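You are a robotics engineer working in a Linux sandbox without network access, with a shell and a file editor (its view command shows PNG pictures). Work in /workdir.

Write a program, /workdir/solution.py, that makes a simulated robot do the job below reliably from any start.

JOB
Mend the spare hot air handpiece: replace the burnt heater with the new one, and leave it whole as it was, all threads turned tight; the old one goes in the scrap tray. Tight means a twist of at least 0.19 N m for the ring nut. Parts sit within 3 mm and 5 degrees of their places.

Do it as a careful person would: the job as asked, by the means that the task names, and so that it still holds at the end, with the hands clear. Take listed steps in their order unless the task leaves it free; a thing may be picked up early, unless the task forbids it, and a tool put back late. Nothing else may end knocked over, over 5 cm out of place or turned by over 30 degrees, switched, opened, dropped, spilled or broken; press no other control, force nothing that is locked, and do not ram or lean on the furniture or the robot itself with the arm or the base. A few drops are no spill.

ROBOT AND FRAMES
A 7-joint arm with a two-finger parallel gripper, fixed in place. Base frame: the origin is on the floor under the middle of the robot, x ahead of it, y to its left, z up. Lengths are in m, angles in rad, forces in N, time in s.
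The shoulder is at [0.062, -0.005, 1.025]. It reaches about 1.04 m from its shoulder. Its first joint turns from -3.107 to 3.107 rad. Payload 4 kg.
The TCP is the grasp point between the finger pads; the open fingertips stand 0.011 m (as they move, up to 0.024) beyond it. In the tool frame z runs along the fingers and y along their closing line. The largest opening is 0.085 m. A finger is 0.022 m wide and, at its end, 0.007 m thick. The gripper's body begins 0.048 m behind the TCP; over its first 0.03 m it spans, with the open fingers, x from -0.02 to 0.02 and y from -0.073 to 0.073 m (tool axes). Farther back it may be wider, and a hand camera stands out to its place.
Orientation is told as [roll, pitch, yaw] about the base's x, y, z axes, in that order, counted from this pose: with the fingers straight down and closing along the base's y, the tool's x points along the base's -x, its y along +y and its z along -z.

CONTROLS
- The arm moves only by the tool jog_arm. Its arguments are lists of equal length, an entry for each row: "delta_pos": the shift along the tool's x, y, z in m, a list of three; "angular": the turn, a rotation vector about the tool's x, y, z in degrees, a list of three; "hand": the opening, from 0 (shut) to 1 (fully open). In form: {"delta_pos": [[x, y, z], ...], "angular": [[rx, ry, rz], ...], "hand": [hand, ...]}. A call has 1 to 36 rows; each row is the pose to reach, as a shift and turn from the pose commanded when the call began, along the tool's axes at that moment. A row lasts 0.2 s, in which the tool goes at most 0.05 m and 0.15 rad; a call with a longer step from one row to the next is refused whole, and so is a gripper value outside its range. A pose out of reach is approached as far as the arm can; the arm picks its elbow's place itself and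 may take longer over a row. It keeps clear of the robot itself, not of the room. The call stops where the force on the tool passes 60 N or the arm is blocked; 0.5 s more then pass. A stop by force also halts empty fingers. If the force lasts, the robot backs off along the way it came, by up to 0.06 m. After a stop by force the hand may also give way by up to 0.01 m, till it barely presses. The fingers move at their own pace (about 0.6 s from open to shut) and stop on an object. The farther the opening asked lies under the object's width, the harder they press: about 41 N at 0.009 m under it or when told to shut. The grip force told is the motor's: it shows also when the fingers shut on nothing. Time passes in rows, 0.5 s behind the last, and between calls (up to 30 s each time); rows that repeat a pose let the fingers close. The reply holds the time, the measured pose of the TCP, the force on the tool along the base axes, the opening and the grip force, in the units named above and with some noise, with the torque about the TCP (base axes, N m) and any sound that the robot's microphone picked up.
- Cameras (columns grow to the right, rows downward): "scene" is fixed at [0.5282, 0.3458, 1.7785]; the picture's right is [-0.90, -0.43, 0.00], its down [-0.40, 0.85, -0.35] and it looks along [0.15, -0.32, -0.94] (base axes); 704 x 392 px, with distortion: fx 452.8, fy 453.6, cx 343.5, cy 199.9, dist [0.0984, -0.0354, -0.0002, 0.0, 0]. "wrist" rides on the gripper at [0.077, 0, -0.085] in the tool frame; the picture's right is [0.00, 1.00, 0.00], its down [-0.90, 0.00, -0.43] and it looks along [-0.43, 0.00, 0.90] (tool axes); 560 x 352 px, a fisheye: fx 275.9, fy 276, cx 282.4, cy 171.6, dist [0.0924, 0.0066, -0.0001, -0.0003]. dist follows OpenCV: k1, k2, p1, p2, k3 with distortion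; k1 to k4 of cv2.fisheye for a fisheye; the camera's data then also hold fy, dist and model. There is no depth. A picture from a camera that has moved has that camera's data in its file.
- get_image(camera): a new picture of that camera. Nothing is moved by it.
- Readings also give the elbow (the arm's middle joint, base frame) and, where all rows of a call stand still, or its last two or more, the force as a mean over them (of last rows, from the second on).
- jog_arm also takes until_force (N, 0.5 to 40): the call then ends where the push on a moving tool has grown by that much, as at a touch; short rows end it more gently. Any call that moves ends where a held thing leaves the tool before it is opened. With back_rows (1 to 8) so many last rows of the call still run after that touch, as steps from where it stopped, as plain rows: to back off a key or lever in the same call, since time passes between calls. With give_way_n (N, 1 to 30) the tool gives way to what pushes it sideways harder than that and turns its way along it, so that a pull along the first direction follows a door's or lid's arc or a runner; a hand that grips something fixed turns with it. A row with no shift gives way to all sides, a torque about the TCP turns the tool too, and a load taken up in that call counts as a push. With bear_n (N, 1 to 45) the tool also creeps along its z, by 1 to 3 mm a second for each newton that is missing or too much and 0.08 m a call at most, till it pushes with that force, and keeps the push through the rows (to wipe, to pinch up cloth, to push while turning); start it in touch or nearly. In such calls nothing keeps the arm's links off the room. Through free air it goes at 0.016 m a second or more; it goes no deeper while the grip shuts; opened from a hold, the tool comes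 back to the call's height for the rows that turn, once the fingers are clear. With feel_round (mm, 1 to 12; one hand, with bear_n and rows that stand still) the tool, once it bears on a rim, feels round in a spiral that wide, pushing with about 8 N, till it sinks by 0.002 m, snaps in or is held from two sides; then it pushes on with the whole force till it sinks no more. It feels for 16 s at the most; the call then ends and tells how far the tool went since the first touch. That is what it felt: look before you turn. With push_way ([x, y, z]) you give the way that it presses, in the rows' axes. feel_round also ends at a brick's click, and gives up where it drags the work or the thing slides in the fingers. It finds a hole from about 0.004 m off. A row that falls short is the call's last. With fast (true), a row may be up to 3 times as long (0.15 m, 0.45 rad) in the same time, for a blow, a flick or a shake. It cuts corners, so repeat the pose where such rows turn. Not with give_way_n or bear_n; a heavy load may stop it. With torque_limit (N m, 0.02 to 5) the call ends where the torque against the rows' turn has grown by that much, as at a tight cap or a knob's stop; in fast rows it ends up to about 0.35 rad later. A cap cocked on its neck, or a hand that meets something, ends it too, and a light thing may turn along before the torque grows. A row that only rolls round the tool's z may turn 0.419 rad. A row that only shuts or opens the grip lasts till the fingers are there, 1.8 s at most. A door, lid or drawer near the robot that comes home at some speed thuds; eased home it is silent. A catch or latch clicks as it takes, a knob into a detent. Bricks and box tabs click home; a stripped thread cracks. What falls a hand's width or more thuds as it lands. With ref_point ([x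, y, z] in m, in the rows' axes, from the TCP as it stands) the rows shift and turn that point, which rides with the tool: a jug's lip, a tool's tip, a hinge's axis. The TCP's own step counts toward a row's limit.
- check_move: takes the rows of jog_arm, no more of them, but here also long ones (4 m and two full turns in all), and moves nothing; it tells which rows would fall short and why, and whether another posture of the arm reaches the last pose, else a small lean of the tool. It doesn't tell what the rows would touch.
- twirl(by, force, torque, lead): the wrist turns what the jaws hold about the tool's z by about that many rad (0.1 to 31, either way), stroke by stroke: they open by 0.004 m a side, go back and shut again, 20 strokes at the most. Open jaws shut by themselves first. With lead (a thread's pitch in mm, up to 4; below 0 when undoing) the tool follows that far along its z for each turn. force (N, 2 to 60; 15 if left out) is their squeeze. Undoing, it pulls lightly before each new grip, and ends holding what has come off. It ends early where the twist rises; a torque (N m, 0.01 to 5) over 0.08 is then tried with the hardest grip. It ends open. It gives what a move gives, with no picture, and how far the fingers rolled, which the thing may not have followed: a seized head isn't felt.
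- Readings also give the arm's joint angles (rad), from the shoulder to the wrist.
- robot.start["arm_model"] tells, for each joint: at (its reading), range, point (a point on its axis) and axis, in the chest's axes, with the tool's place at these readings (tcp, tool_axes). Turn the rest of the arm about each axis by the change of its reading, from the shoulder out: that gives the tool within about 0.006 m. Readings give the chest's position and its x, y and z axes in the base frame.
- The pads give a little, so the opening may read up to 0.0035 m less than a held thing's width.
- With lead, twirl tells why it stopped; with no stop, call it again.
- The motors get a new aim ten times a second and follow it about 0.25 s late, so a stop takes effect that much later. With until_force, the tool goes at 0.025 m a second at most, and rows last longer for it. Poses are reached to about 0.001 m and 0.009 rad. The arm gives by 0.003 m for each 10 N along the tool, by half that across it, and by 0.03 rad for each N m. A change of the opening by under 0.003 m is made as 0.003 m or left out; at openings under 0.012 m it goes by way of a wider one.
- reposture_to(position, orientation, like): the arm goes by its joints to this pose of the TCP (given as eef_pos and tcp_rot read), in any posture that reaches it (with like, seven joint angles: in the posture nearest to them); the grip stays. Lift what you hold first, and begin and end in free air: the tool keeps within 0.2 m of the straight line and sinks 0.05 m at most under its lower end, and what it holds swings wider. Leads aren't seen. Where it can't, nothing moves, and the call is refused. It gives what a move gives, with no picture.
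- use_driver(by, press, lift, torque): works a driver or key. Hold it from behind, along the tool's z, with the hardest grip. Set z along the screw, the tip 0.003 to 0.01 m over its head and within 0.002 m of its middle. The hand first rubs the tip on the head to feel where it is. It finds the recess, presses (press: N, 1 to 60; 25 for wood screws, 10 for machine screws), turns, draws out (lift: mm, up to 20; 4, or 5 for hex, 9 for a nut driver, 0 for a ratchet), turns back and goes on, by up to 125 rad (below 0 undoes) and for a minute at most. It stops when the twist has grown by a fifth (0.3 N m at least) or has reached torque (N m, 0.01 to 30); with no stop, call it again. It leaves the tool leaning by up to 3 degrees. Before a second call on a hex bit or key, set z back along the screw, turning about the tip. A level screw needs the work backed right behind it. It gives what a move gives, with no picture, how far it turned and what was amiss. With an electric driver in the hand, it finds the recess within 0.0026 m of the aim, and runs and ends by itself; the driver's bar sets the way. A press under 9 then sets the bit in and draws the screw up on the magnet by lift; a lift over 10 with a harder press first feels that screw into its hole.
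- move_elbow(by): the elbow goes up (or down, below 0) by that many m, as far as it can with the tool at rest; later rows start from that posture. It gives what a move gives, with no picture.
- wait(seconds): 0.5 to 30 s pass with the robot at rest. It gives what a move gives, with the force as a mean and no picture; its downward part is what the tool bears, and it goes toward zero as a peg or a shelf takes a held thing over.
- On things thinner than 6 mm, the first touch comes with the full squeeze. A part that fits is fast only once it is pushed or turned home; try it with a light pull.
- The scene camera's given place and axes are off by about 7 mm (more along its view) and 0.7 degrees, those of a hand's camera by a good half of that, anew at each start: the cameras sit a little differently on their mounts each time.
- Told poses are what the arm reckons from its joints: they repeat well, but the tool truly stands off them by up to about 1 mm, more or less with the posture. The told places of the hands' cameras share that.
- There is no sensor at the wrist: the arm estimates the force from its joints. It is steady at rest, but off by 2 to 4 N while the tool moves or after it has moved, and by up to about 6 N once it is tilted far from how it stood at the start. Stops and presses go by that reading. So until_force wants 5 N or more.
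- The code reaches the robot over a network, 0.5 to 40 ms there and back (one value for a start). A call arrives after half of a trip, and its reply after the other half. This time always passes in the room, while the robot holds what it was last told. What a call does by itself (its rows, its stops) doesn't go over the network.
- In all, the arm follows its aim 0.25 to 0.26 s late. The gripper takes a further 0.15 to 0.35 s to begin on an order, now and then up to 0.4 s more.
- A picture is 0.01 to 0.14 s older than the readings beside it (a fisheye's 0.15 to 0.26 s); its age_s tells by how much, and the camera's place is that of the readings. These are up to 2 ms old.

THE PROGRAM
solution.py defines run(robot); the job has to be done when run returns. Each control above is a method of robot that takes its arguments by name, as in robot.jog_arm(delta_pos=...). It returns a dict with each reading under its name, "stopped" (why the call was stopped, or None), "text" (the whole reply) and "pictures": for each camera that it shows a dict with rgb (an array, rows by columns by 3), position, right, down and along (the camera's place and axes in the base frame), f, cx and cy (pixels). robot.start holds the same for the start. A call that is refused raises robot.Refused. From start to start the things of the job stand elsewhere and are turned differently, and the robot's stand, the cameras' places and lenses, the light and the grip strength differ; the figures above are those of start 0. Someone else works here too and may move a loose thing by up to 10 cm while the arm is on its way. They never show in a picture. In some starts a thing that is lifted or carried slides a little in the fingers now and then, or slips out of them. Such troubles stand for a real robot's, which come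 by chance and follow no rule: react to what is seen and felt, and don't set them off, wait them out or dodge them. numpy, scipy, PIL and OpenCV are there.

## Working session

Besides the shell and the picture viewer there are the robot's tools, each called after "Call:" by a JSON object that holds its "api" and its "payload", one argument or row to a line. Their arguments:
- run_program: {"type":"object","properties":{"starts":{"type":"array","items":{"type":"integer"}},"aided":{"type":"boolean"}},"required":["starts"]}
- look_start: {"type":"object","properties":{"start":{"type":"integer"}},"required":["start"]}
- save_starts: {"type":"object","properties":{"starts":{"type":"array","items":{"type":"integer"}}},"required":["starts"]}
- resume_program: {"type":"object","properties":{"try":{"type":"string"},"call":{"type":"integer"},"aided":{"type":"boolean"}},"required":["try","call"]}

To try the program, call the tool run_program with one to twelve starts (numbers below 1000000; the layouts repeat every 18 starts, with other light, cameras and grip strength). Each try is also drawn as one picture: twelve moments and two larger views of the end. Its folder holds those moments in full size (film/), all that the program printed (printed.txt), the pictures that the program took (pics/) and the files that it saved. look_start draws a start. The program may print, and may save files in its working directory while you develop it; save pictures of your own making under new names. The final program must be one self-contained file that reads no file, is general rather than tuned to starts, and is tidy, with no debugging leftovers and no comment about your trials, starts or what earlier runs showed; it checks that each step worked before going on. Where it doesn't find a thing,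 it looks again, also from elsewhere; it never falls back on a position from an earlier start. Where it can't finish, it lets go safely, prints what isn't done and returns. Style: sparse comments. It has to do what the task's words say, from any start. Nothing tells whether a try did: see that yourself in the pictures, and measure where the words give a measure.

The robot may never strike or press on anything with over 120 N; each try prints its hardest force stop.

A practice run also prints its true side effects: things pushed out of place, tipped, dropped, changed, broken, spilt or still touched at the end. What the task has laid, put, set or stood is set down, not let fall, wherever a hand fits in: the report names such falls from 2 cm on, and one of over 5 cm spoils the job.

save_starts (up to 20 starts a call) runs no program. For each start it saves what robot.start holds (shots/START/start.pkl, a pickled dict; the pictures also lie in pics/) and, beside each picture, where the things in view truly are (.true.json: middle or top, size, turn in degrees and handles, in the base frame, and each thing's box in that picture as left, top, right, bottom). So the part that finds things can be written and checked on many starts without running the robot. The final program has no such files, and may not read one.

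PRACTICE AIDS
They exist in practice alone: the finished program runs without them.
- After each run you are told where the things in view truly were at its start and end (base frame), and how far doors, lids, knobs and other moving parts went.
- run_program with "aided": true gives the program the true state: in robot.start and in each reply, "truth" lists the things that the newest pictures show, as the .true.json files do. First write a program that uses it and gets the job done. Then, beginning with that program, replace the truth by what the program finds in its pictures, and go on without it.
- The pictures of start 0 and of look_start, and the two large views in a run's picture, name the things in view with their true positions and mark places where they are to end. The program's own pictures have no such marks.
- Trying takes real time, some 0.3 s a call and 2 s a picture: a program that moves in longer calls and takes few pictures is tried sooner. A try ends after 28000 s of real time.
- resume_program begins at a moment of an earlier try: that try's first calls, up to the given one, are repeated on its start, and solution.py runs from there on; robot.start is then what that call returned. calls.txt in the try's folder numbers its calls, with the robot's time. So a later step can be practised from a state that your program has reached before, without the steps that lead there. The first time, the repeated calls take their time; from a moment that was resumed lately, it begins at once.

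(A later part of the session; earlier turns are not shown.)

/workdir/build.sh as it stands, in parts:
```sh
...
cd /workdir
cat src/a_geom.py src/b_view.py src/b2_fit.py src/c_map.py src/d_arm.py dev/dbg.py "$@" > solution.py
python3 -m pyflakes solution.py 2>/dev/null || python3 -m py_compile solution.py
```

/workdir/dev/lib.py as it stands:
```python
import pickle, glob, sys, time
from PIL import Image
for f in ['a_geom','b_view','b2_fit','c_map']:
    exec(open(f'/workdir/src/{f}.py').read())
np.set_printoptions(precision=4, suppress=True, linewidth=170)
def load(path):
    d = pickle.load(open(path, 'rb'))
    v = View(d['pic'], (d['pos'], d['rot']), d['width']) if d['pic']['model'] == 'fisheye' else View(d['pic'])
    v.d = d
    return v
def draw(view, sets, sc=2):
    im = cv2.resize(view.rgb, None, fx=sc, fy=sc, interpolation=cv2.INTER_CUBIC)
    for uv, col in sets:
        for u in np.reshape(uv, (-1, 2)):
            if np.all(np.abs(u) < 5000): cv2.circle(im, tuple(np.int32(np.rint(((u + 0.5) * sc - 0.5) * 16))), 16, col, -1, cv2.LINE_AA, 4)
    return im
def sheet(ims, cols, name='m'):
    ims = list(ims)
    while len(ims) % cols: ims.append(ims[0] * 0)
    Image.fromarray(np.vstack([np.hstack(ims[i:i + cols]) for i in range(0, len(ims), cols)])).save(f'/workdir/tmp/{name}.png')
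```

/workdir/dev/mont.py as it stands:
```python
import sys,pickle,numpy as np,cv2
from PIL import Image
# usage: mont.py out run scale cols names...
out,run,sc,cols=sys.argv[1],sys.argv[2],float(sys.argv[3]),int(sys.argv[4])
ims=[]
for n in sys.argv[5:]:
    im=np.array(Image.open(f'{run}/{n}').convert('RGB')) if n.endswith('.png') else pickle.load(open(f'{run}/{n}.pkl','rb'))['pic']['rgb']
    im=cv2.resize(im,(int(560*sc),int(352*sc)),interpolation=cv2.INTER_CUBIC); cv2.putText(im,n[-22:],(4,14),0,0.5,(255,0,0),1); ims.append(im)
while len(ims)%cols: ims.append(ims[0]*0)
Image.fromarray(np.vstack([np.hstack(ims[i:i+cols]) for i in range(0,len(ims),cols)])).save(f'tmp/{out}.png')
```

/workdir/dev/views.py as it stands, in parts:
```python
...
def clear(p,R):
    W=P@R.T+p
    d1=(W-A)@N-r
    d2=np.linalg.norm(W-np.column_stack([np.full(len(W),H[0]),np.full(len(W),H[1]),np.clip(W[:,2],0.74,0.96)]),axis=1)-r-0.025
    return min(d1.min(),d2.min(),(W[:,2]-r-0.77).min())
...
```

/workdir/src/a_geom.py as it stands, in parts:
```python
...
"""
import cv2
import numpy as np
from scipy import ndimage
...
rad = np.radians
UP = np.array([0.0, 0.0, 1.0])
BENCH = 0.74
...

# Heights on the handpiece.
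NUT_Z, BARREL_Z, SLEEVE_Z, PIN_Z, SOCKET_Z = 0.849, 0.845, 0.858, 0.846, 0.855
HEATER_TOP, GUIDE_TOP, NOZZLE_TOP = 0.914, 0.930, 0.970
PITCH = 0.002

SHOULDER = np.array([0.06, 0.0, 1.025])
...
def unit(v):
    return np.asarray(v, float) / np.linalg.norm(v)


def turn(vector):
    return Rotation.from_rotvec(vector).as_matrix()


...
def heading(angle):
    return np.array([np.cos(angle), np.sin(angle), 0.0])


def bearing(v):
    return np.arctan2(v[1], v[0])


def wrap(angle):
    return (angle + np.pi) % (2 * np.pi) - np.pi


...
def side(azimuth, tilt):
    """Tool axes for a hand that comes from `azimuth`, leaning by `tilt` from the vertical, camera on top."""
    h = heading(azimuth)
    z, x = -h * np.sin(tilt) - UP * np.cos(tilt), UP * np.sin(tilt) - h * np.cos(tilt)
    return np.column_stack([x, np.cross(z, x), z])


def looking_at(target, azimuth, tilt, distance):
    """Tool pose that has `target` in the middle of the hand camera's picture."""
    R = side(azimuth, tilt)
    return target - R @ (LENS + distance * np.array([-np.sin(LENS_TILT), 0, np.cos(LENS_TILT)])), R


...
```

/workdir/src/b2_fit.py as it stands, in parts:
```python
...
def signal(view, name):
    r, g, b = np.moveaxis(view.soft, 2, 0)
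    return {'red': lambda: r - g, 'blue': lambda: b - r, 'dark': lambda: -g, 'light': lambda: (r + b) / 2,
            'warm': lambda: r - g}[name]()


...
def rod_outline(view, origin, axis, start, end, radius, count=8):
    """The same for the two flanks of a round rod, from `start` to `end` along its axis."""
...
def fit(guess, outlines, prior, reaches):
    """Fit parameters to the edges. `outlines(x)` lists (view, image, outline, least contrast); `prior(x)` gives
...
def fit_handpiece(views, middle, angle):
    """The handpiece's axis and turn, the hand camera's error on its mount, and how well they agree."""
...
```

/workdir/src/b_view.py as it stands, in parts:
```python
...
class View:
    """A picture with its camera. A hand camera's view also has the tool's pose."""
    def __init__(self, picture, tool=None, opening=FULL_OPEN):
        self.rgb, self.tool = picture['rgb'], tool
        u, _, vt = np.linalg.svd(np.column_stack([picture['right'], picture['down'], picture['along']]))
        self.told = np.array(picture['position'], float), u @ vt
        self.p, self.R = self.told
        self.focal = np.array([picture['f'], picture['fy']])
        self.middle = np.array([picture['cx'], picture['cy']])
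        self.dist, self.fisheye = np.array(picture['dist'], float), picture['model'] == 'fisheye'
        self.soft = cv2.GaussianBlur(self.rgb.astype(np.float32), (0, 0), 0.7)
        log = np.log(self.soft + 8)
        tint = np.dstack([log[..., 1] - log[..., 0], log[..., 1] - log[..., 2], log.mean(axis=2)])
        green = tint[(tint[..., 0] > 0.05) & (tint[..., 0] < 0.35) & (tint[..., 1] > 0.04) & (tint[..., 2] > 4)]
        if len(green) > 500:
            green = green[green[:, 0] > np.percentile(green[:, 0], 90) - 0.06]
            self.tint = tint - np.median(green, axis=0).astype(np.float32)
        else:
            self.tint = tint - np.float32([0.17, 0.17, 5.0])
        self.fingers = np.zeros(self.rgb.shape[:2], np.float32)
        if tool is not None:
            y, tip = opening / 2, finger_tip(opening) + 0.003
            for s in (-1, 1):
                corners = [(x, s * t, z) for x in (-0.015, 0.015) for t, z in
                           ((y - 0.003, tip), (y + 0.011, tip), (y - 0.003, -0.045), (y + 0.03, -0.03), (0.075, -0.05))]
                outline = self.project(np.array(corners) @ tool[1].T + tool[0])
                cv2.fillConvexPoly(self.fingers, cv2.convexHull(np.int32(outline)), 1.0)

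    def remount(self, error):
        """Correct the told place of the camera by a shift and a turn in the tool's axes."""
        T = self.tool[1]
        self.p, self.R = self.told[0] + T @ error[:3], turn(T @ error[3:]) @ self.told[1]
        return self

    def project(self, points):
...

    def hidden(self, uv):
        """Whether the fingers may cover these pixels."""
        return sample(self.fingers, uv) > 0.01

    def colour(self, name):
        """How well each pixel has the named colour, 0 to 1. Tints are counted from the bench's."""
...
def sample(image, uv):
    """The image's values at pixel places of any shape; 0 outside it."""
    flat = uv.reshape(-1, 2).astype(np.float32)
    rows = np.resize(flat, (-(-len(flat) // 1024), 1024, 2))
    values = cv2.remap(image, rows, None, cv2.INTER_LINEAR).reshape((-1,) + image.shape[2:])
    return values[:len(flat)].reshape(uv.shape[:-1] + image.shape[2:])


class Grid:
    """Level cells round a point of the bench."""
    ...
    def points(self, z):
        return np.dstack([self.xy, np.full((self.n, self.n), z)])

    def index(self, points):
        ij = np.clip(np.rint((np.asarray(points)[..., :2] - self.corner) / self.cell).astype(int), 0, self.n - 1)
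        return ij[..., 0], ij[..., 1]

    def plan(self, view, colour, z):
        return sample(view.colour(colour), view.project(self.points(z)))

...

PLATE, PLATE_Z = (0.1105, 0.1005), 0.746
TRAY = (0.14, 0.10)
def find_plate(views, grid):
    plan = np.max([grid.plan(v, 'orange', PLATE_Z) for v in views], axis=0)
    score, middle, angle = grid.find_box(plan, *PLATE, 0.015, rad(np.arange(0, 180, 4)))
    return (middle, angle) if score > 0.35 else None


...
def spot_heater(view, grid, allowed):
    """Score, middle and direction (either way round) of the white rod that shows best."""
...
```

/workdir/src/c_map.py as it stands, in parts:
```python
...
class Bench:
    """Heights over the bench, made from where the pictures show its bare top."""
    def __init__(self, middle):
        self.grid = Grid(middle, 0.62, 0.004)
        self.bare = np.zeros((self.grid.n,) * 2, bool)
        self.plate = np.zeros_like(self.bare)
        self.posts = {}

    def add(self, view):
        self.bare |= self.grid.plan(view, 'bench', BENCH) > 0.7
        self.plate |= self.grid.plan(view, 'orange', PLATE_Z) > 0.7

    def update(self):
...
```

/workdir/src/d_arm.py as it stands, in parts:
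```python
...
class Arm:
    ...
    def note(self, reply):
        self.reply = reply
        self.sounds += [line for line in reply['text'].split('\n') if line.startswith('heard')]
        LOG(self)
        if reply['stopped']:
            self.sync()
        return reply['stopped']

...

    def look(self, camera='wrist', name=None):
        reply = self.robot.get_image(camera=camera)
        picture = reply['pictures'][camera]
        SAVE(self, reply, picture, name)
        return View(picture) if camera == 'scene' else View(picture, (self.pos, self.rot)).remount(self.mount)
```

```bash
cd /workdir && python3 - <<'EOF'
s=open('src/b_view.py').read()
s=s.replace("(0.1105, 0.1005), 0.746","(0.1105, 0.1005), 0.7495")
s=s.replace('''        self.fingers = np.zeros(self.rgb.shape[:2], np.float32)
''','''        self.covered = np.zeros(self.rgb.shape[:2], np.float32)
''')
s=s.replace('''                outline = self.project(np.array(corners) @ tool[1].T + tool[0])
                cv2.fillConvexPoly(self.fingers, cv2.convexHull(np.int32(outline)), 1.0)
''','''                self.cover(np.array(corners) @ tool[1].T + tool[0])
''')
s=s.replace('''    def hidden(self, uv):
        """Whether the fingers may cover these pixels."""
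        return sample(self.fingers, uv) > 0.01
''','''    def cover(self, corners):
        """Disregard what lies behind the convex body with these corners."""
        cv2.fillConvexPoly(self.covered, cv2.convexHull(np.int32(self.project(corners))), 1.0)

    def hidden(self, uv):
        return sample(self.covered, uv) > 0.01
''')
open('src/b_view.py','w').write(s)
EOF
cat > dev/t_map.py <<'EOF'
exec(open('/workdir/dev/lib.py').read())
ims=[]
for run in sorted(glob.glob('/workdir/runs/017_start*'), key=lambda s:int(s.split('start')[1])):
    n=int(run.split('start')[1])
    vs = [load(p) for p in sorted(glob.glob(run + '/*_v?.pkl'))]
    vs=[vs[i] for i in (0,1,2,4,5)]
    T = np.array(vs[2].d['truth']['ring nut']['centre'])
    H, ang = find_plate(vs[:2], Grid(T + [0.02,0.02,0], 0.12, 0.002))
    h, a, m, sh = fit_handpiece(vs, H, ang)
    for v in vs: v.remount(m)
    sc = View(pickle.load(open(f'/workdir/shots/{n}/start.pkl','rb'))['pictures']['scene'])
    Hs,_ = find_plate([sc], Grid(h, 0.12, 0.002)); sc.p = sc.p + h - Hs
    t0=time.time()
    b = Bench(h)
    for v in vs: b.add(v)
    b.add(sc); b.update()
    print(n, (h-T)[:2]*1e3, m[:3]*1e3, np.degrees(m[3:]), sh, time.time()-t0)
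    im=np.dstack([np.clip((b.fine-BENCH)/0.1,0,1)*255, b.bare*120, (b.from_edge<0)*200]).astype(np.uint8)[::-1,::-1]
    ims.append(cv2.resize(im,None,fx=2,fy=2,interpolation=cv2.INTER_NEAREST))
sheet(ims,3)
EOF
python3 dev/t_map.py
```

```text
1 [1.6141 0.9295] [ 5.9106 -2.7145 -9.3073] [-0.4922  0.2948  0.0556] 0.9044117647058824 0.13648366928100586
5 [1.1098 1.4626] [ 0.4572  2.0079 -6.6709] [ 0.1729  0.3346 -0.084 ] 0.8865196078431372 0.0884697437286377
8 [ 0.6165 -1.4412] [ 3.4637 -1.7761 -7.166 ] [-0.4467 -0.1703  0.0339] 0.9019607843137255 0.09209346771240234
12 [0.2576 0.2505] [-0.1196  0.8675 -8.9805] [-0.1096  0.4377  0.5857] 0.8909313725490197 0.07790017127990723
14 [ 0.5735 -0.2175] [-0.3293 -3.8132 -1.3537] [-0.1935  0.7298  0.1098] 0.877450980392157 0.0884857177734375
28 [ 0.6258 -0.3174] [-5.6351  0.0736  8.7479] [-0.7519  0.2674 -0.0911] 0.8928921568627451 0.08899736404418945
```

View /workdir/tmp/m.png

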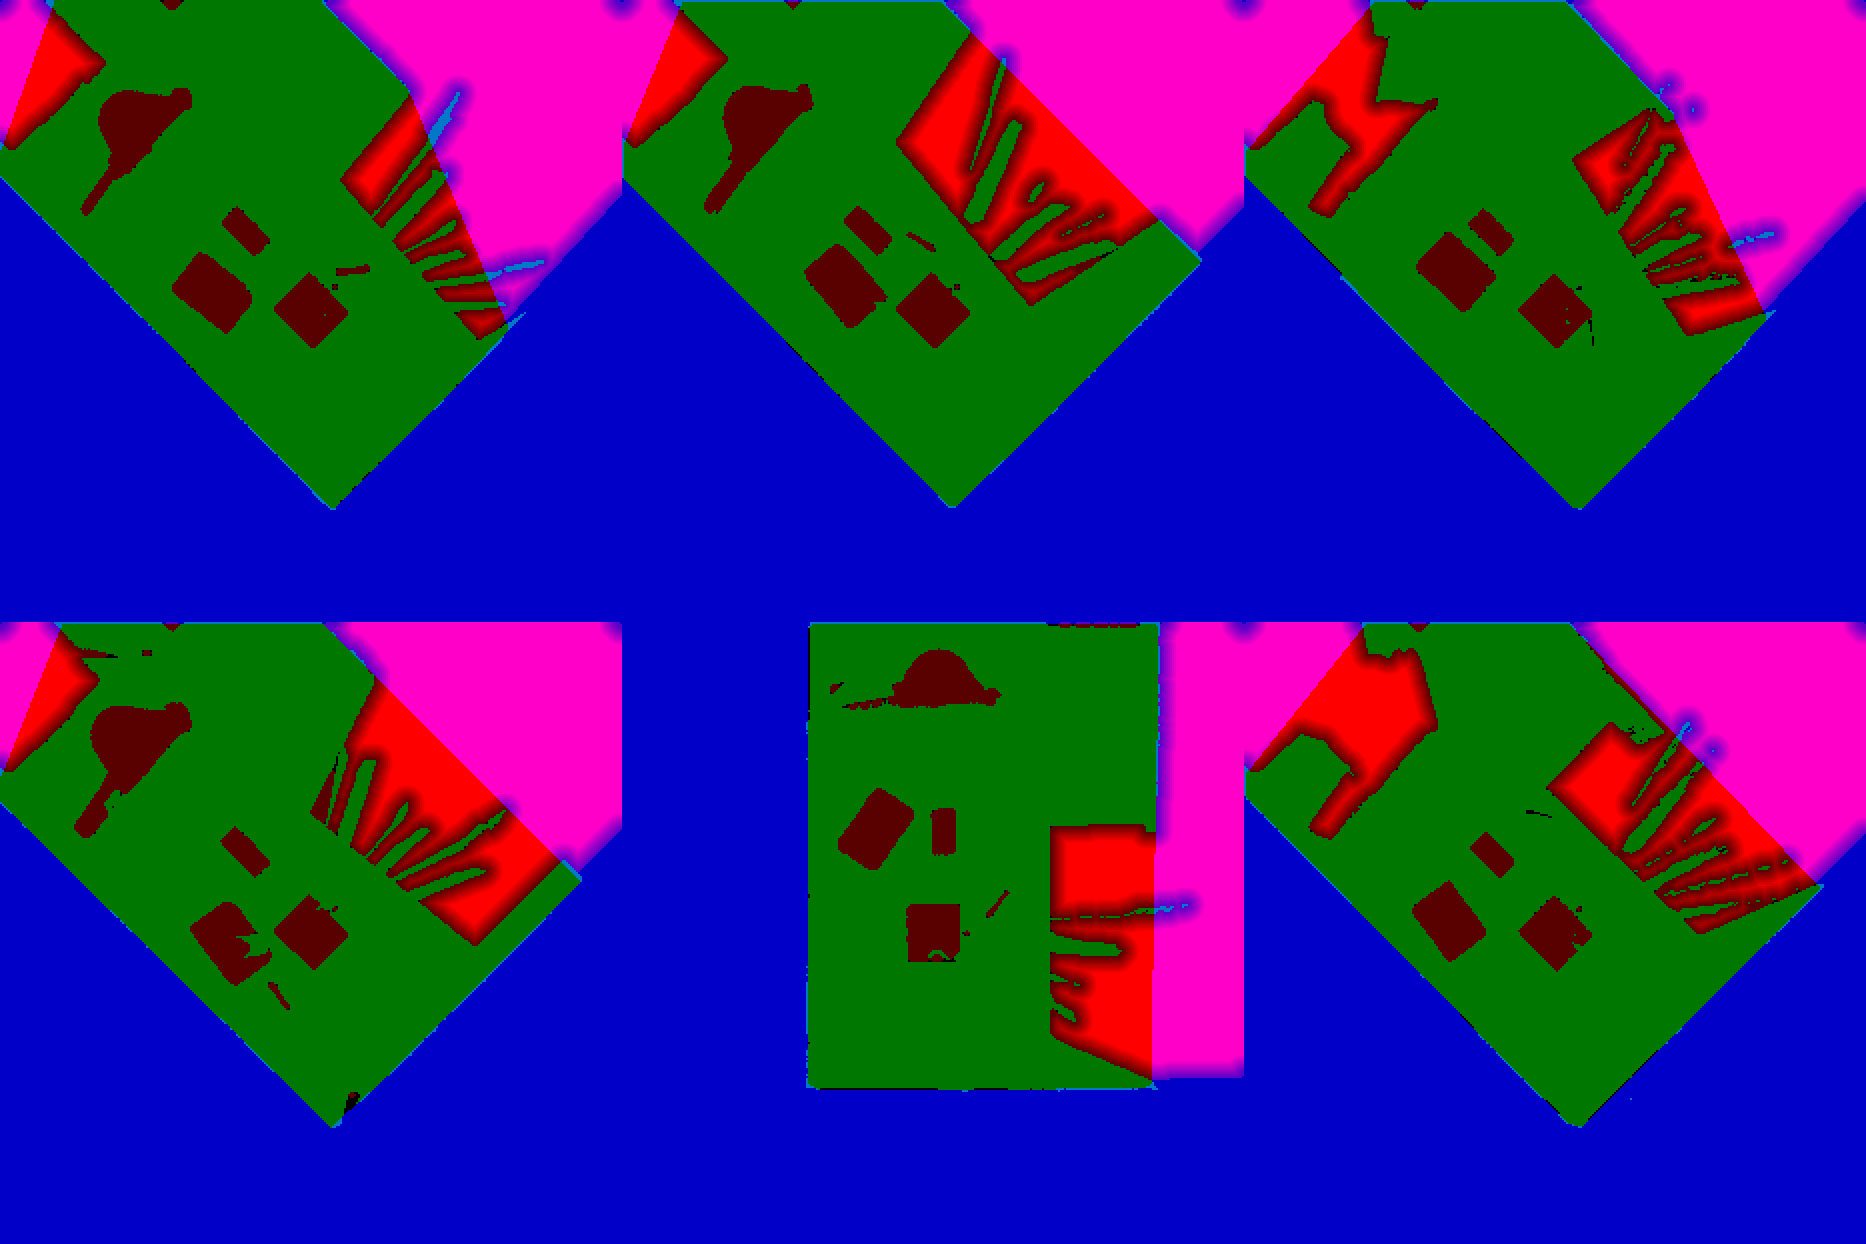

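```bash
cd /workdir && python3 - <<'EOF'
s=open('src/a_geom.py').read()
s=s.replace('''import cv2
''','''from collections import namedtuple

import cv2
''',1)
s=s.replace('''# Heights on the handpiece.
NUT_Z, BARREL_Z, SLEEVE_Z, PIN_Z, SOCKET_Z = 0.849, 0.845, 0.858, 0.846, 0.855
HEATER_TOP, GUIDE_TOP, NOZZLE_TOP = 0.914, 0.930, 0.970
PITCH = 0.002
''','''# seat: height of the foot in the handpiece; grip: where it is taken, from the foot; tilt: the hand's lean from the
# part's axis; reach: how far beyond the TCP the axis lies; squeeze: the opening asked.
Part = namedtuple('Part', 'name seat length radius width grip tilt reach squeeze')
BARREL = Part('barrel', 0.845, 0.125, 0.022, 0.025, 0.074, rad(80), 0.004, 0.0)
SLEEVE = Part('sleeve', 0.858, 0.072, 0.011, 0.021, 0.047, rad(68), 0.006, 0.0175)
HEATER = Part('heater', 0.846, 0.068, 0.011, 0.016, 0.039, rad(85), 0.015, 0.0)
NUT_Z, NUT_WIDTH, PITCH, SOCKET_Z = 0.849, 0.042, 0.002, 0.855
''')
s=s.replace('''def looking_at(''','''def lying(axis, tilt, roll):
    """Tool axes for a hand that comes from above onto a rod along `axis`, with the camera on that side."""
    over = turn(axis * roll) @ unit(UP - axis * axis[2])
    z, x = -axis * np.cos(tilt) - over * np.sin(tilt), axis * np.sin(tilt) - over * np.cos(tilt)
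    return np.column_stack([x, np.cross(z, x), z])


def cylinder(foot, axis, radius, start, end, rings=2):
    """Points on the outside of a round thing."""
    u = unit(np.cross(axis, [0.3, 1, 0.2]))
    return np.array([foot + s * axis + radius * turn(axis * a) @ u
                     for s in np.linspace(start, end, rings) for a in rad(np.arange(0, 360, 45))])


def looking_at(''')
open('src/a_geom.py','w').write(s)

s=open('src/c_map.py').read()
s=s.replace('''        self.plate = np.zeros_like(self.bare)
''','')
s=s.replace('''        self.bare |= self.grid.plan(view, 'bench', BENCH) > 0.7
        self.plate |= self.grid.plan(view, 'orange', PLATE_Z) > 0.7
''','''        self.bare |= self.grid.plan(view, 'bench', BENCH) > 0.7
''')
open('src/c_map.py','w').write(s)
s=open('src/b_view.py').read()
s=s.replace("return sample(view.colour(colour), view.project(self.points(z)))","return sample(view.colour(colour) * (1 - view.covered), view.project(self.points(z)))")
open('src/b_view.py','w').write(s)

s=open('src/d_arm.py').read()
s=s.replace("        LOG(self)\n","        LOG(self)  # dbg\n")
s=s[:s.index("    def look(")]+'''    def wait(self, seconds=0.5):
        self.note(self.robot.wait(seconds=seconds))

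    def look(self, camera='wrist'):
        self.wait()
        reply = self.robot.get_image(camera=camera)
        picture = reply['pictures'][camera]
        SAVE(self, reply, picture)  # dbg
        if camera == 'scene':
            return View(picture)
        return View(picture, (self.pos, self.rot), self.width).remount(self.mount)
'''
open('src/d_arm.py','w').write(s)
EOF
cat > dev/dbg.py <<'EOF'


import pickle, inspect
np.set_printoptions(precision=4, suppress=True, linewidth=200)
TRUTH = {}
NPIC = [0]
ARM = [None]
def LOG(arm):
    ARM[0] = arm
    r = arm.reply
    for x in r['text'].split('\n'):
        k = x.split(':')[0]
        if k not in ('clock', 'eef_pos', 'tcp_rot', 'force', 'moment', 'grip_width', 'grip_force', 'joint angles', 'elbow', 'chest position', 'chest axes', 'mean force') and not x.startswith('joints allow') and 'as much as was asked' not in x and 'by the amount asked' not in x and x.strip():
            print('   !!', r['clock'], x[:200], r['eef_pos'], r['grip_width'])
def SAVE(arm, reply, picture):
    TRUTH.clear(); TRUTH.update({t['name']: t for t in reply.get('truth') or []})
    NPIC[0] += 1
    name = inspect.stack()[2].function
    pickle.dump({'pic': picture, 'pos': arm.pos, 'rot': arm.rot, 'truth': dict(TRUTH), 'mount': arm.mount, 'width': arm.width, 'clock': arm.reply['clock'], 'hold': getattr(arm, 'dbg_hold', None)}, open(f'{NPIC[0]:02d}_{name}.pkl', 'wb'))
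def say(*a):
    print(f'[{ARM[0].reply["clock"] if ARM[0] else 0:6.1f}|{NPIC[0]:02d}]', *[round(float(x), 4) if isinstance(x, (float, np.floating)) else x for x in a])
def truth(*names):
    return [(n, t['centre'], t['tilt']) for n, t in TRUTH.items() if 'centre' in t and any(k in n for k in names)]
EOF
grep -h '"name"' -o -r shots/0/pics/*.true.json | head -1; python3 - <<'EOF'
import pickle,glob
names=set()
for f in glob.glob('/workdir/runs/00[78]_start2/*.pkl'):
    d=pickle.load(open(f,'rb'))
    names|={t['name'] for t in (d['truth'] or [])}
print(names, sorted(glob.glob('/workdir/runs/00[789]_start2/*.pkl')))
st=pickle.load(open('/workdir/shots/0/start.pkl','rb')); print(st.keys()); print(st['pictures']['wrist'].keys(), st['pictures']['wrist']['right'])
EOF
```

```text
"name"
{'ring nut', 'leaflet', 'air guide', 'air nozzle', 'heater stand', 'steel barrel', 'scrap', 'mica sleeve', 'burnt heater', 'heat guard', 'new heater', 'scrap tray'} ['/workdir/runs/007_start2/above.pkl', '/workdir/runs/007_start2/down.pkl', '/workdir/runs/007_start2/in.pkl', '/workdir/runs/007_start2/lifted.pkl', '/workdir/runs/007_start2/parked.pkl', '/workdir/runs/007_start2/pre.pkl', '/workdir/runs/007_start2/sc.pkl', '/workdir/runs/007_start2/sleeve.pkl', '/workdir/runs/008_start2/above.pkl', '/workdir/runs/008_start2/down.pkl', '/workdir/runs/008_start2/in.pkl', '/workdir/runs/008_start2/lifted.pkl', '/workdir/runs/008_start2/old.pkl', '/workdir/runs/008_start2/out.pkl', '/workdir/runs/008_start2/parked.pkl', '/workdir/runs/008_start2/sc.pkl', '/workdir/runs/008_start2/socket.pkl', '/workdir/runs/009_start2/seated.pkl']
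dict_keys(['stopped', 'text', 'clock', 'eef_pos', 'tcp_rot', 'force', 'moment', 'grip_width', 'grip_force', 'joint angles', 'elbow', 'chest position', 'chest axes', 'pictures', 'arm_model'])
dict_keys(['position', 'right', 'down', 'along', 'f', 'cx', 'cy', 'fy', 'dist', 'model', 'age_s', 'rgb']) [-1.8e-03  1.0e+00  5.0e-04]
```

```bash
cd /workdir && mkdir -p tmp/x && for n in pre in lifted parked sleeve; do cp runs/007_start2/$n.pkl tmp/x/a_$n.pkl; done; for n in in lifted parked old out socket; do cp runs/008_start2/$n.pkl tmp/x/b_$n.pkl; done; cp runs/004_start0/heater.pkl tmp/x/c_heater.pkl; python3 dev/mont.py m tmp/x 1.2 3 a_pre a_in a_lifted a_parked a_sleeve b_in b_lifted b_parked b_old b_out b_socket c_heater
```

```text
(no output)
```

View /workdir/tmp/m.png

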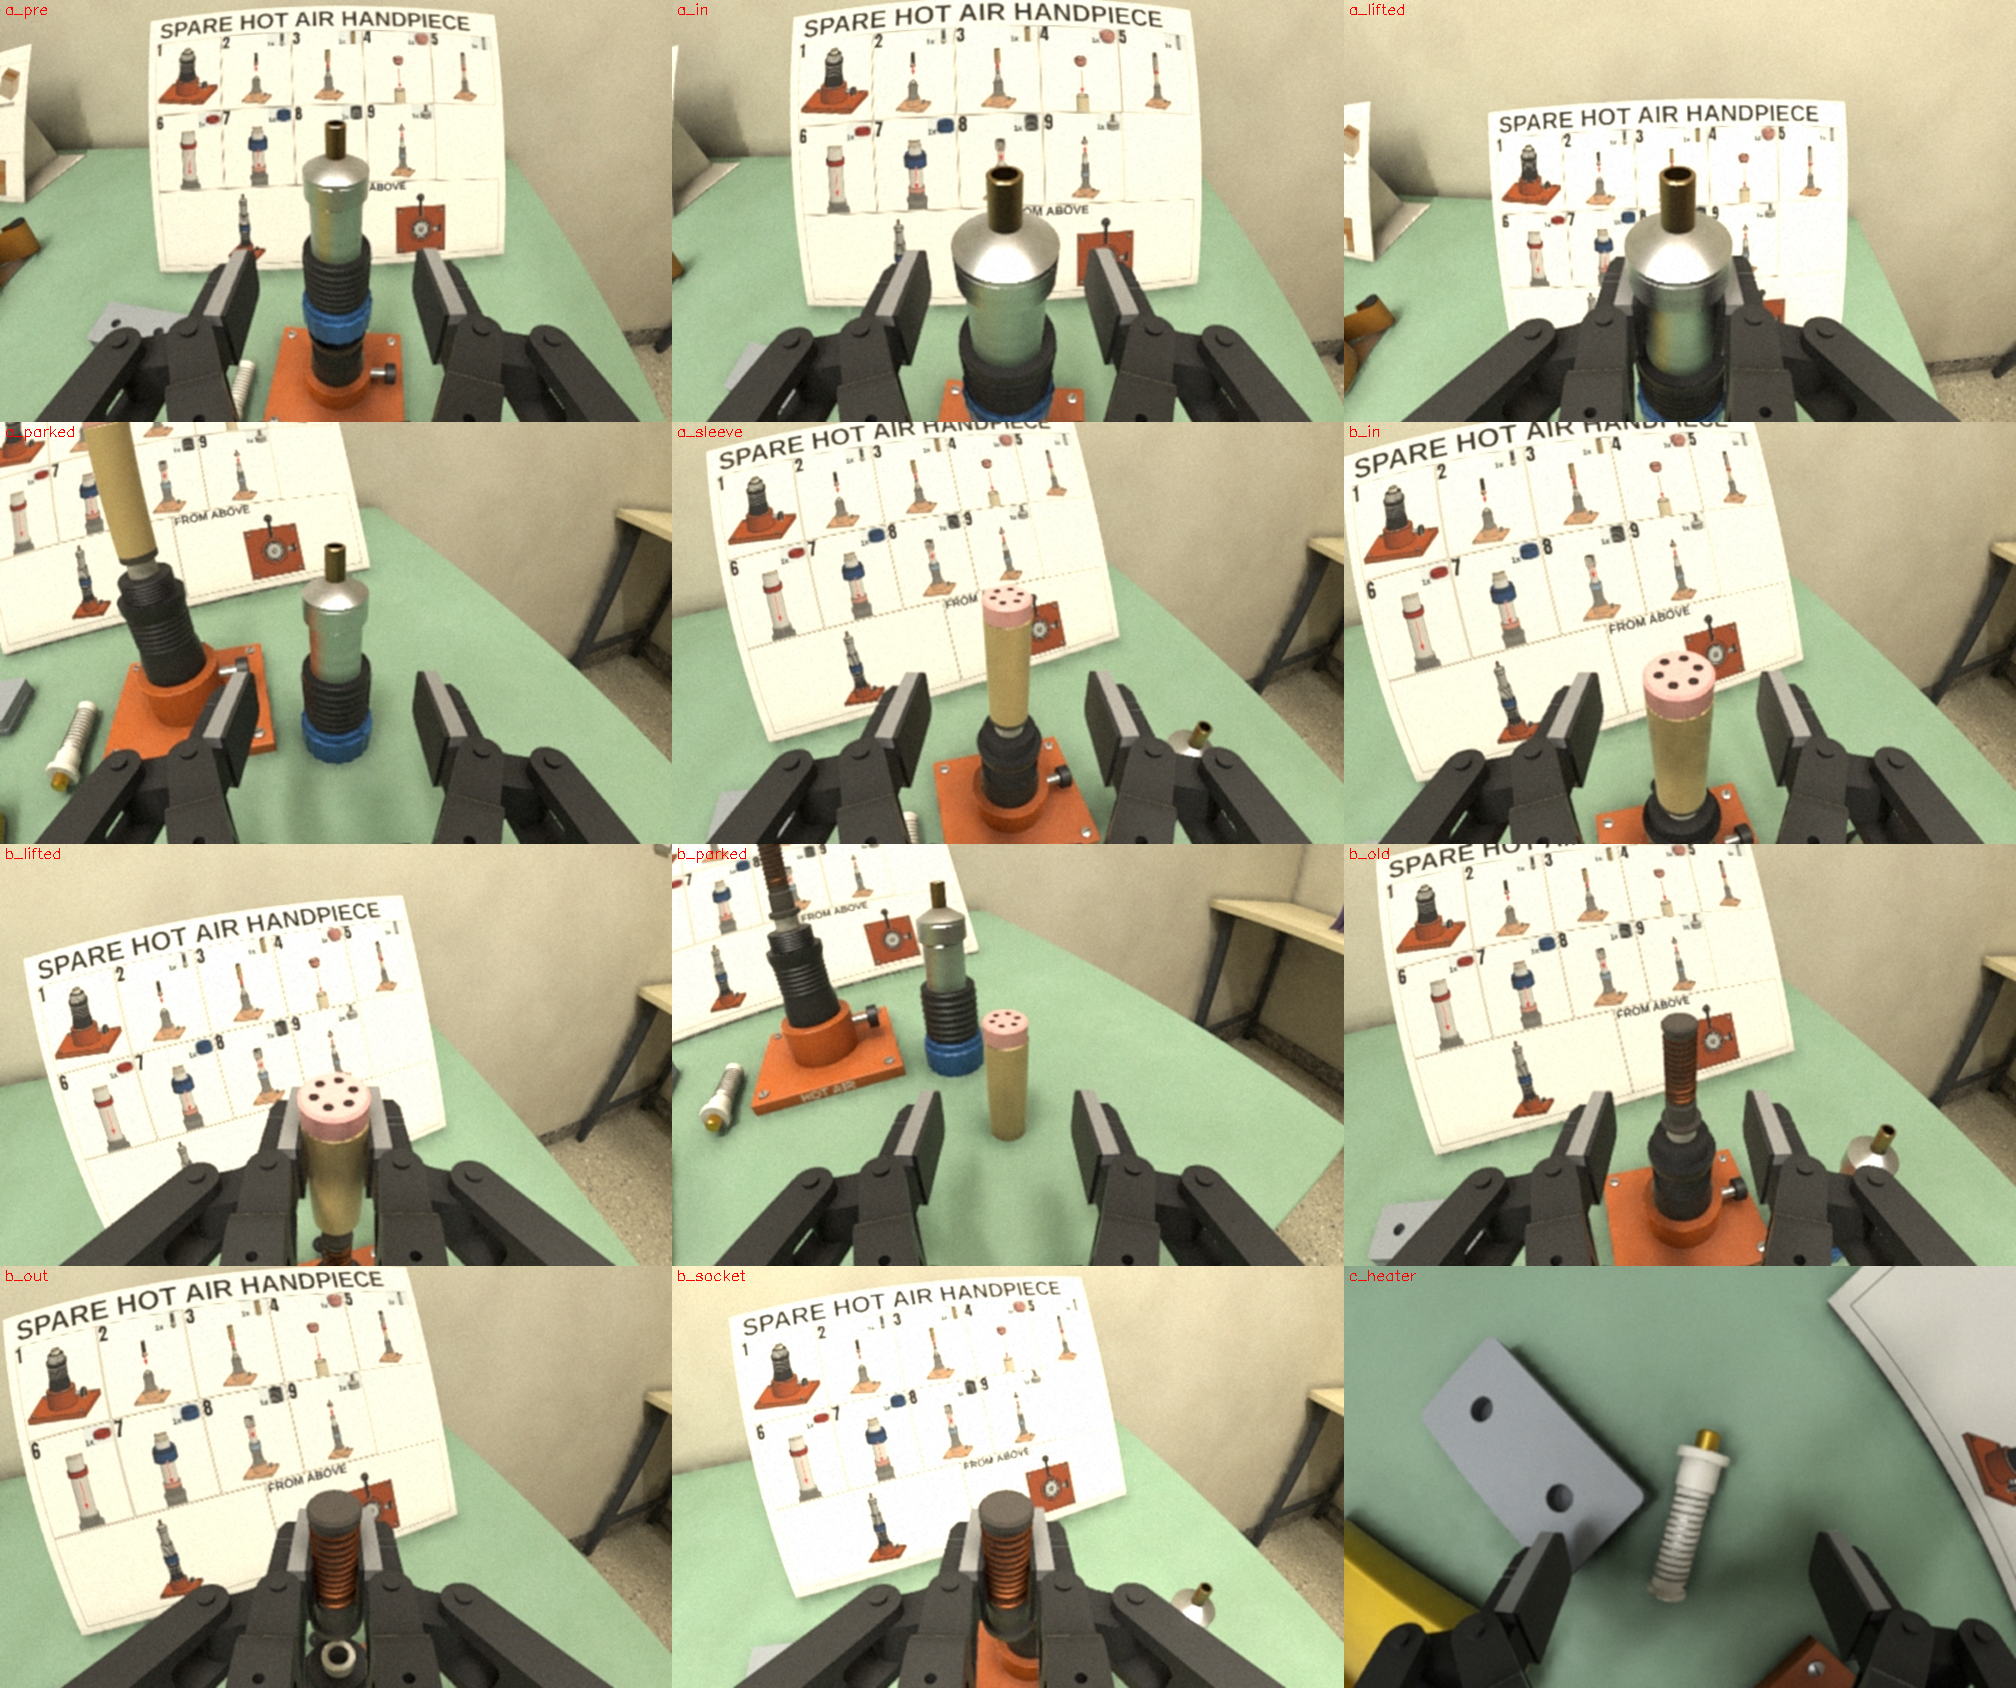

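```bash
cd /workdir && cat >> src/b2_fit.py <<'EOF'


def end_outline(view, middle, away, radius, count=7):
    """The outline of a rod's end, which faces `away`."""
    sight = view.p - middle
    far = unit(sight - away * (sight @ away)) * (-1 if sight @ away > 0 else 1)
    spokes = np.array([turn(away * a) @ far for a in np.linspace(-0.7, 0.7, count)])
    return middle + radius * spokes, np.cross(away, spokes), np.tile(away, (count, 1))


def heater_axis(x):
    return np.cos(x[4]) * heading(x[3]) + np.sin(x[4]) * UP


def fit_heater(views, middle, axis, flat):
    """The tip of the new heater's pin, its axis towards the top, and how well they agree."""
    images = [view.soft[..., 2] + 0.5 * signal(view, 'light') - 0.5 * view.soft[..., 1] for view in views]

    def outlines(x):
        d = heater_axis(x)
        tip = x[:3] - d * HEATER.length / 2
        return [(view, image, outline, 2.5) for view, image in zip(views, images) for outline in (
            rod_outline(view, tip, d, 0.027, 0.062, 0.0074, 12), rod_outline(view, tip, d, 0.015, 0.022, 0.0085, 3),
            end_outline(view, tip + d * HEATER.length, d, 0.0078), end_outline(view, tip + d * 0.009, -d, 0.0105))]

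    def prior(x):
        return np.array([(x[2] - BENCH - 0.009) / 0.0002, (x[4] - RESTING) / 0.004]) / (1 if flat else 40)

    x, shares = fit(np.r_[middle, bearing(axis), np.arcsin(axis[2])], outlines, prior, (7, 5, 3, 2))
    return x[:3] - heater_axis(x) * HEATER.length / 2, heater_axis(x), shares.reshape(-1, 4).mean(axis=0)
EOF
cat >> src/b_view.py <<'EOF'


RESTING = rad(-2.8)


def heater_way(views, middle, angle):
    """The heater's axis from the brass pin to the top, and how clearly the pin shows."""
    way, across = heading(angle), heading(angle + np.pi / 2)
    brass = []
    for sign in (1, -1):
        pin = np.array([[middle - sign * s * way + t * across for t in np.arange(-0.006, 0.0061, 0.001)]
                        for s in np.arange(0.02, 0.045, 0.001)])
        brass.append(sum(ndimage.uniform_filter(sample(view.colour('gold'), view.project(pin)), 5).max()
                         for view in views))
    sign = 1 if brass[0] > brass[1] else -1
    return sign * way * np.cos(RESTING) + UP * np.sin(RESTING), abs(brass[0] - brass[1])
EOF
cat > dev/t_heat.py <<'EOF'
exec(open('/workdir/dev/lib.py').read())
ims=[]
for run in sorted(glob.glob('/workdir/runs/01[67]_start*')):
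    n=int(run.split('start')[1])
    vs = [load(p) for p in sorted(glob.glob(run + '/*_v?.pkl'))]
    vs=[vs[i] for i in (0,1,2,4,5)]
    T = np.array(vs[2].d['truth']['ring nut']['centre'])
    TH = [v.d['truth']['new heater']['centre'] for v in vs if 'new heater' in v.d['truth']][0]
    H, ang = find_plate(vs[:2], Grid(T + [0.02,0.02,0], 0.12, 0.002))
    h, a, m, sh = fit_handpiece(vs, H, ang)
    for v in vs: v.remount(m); v.cover(cylinder(h, UP, 0.02, 0.1, 0.23))
    b = Bench(h)
    for v in vs: b.add(v)
    b.update()
    g = Grid(h, 0.4, 0.002)
    allowed = ((b.fine < BENCH+0.04) & (b.from_edge > 0))[b.grid.index(g.xy)]
    sp = [spot_heater(v, g, allowed) for v in vs[:2]]
    k = int(np.argmax([s[0] for s in sp])); sc, mid, an = sp[k]
    ax, cl = heater_way(vs[k:k+1], mid, an)
    tip, d, sh = fit_heater(vs[k:k+1], mid+ax*-0.004, ax, True)
    print(run[-11:], [(round(s[0],2), ((s[1]-TH)*1e3).round(0)[:2]) for s in sp], 'pin', round(cl,2), 'fit', ((tip+d*0.034-TH)*1e3).round(1), 'dir rel', round(np.degrees(wrap(bearing(d)-bearing(mid-SHOULDER)))), 'r', round(np.hypot(*mid[:2]),3), sh.round(2))
    v=vs[k]; uv=v.project(mid); im=draw(v,[(v.project(tip),(255,0,0)),(v.project(tip+d*0.068),(0,0,255))],4)
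    x,y=np.clip(np.int32(uv*4)-150,0,[560*4-300,352*4-300]); ims.append(im[y:y+300,x:x+300])
sheet(ims,6)
EOF
python3 dev/t_heat.py
```

```text
/016_start0 [(0.86, array([1., 1.])), (0.43, array([15., -5.]))] pin 0.76 fit [2.6 3.1 0. ] dir rel 163 r 0.832 [0.5 0.5 1.  1. ]
/016_start1 [(0.85, array([-2., -2.])), (0.84, array([0., 6.]))] pin 0.62 fit [-0.1 -3.6 -0. ] dir rel 110 r 0.694 [0.5 0.5 1.  1. ]
016_start10 [(0.92, array([ -2., -11.])), (0.92, array([ 2., -1.]))] pin 0.88 fit [-1.  -5.4  0. ] dir rel -92 r 0.861 [0.29 0.5  1.   1.  ]Traceback (most recent call last):
  File "/workdir/dev/t_heat.py", line 10, in <module>
    h, a, m, sh = fit_handpiece(vs, H, ang)
                  ~~~~~~~~~~~~~^^^^^^^^^^^^
  File "<string>", line 93, in fit_handpiece
  File "<string>", line 93, in <genexpr>
  File "<string>", line 68, in fit
    return func(*args, **kwargs)
    result = trf(vector_fun.fun, vector_fun.jac, x0, f0, J0, lb, ub, ftol, xtol,
                 gtol, max_nfev, x_scale, loss_function, tr_solver,
                 tr_options.copy(), verbose, callback=callback_wrapped)
    return trf_no_bounds(
        fun, jac, x0, f0, J0, ftol, xtol, gtol, max_nfev, x_scale,
        loss_function, tr_solver, tr_options, verbose, callback=callback)
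    f_new = fun(x_new)
    self._update_fun()
    ~~~~~~~~~~~~~~~~^^
    self.f = self.fun_wrapped(xp_copy(self.x))
             ~~~~~~~~~~~~~~~~^^^^^^^^^^^^^^^^^
    return np.atleast_1d(self.fun(x))
                         ~~~~~~~~^^^
    return self.f(x, *self.args, **self.kwargs)
           ~~~~~~^^^^^^^^^^^^^^^^^^^^^^^^^^^^^^
  File "<string>", line 65, in residuals
  File "<string>", line 60, in misses
ValueError: operands could not be broadcast together with shapes (60,2) (16,2) 
```

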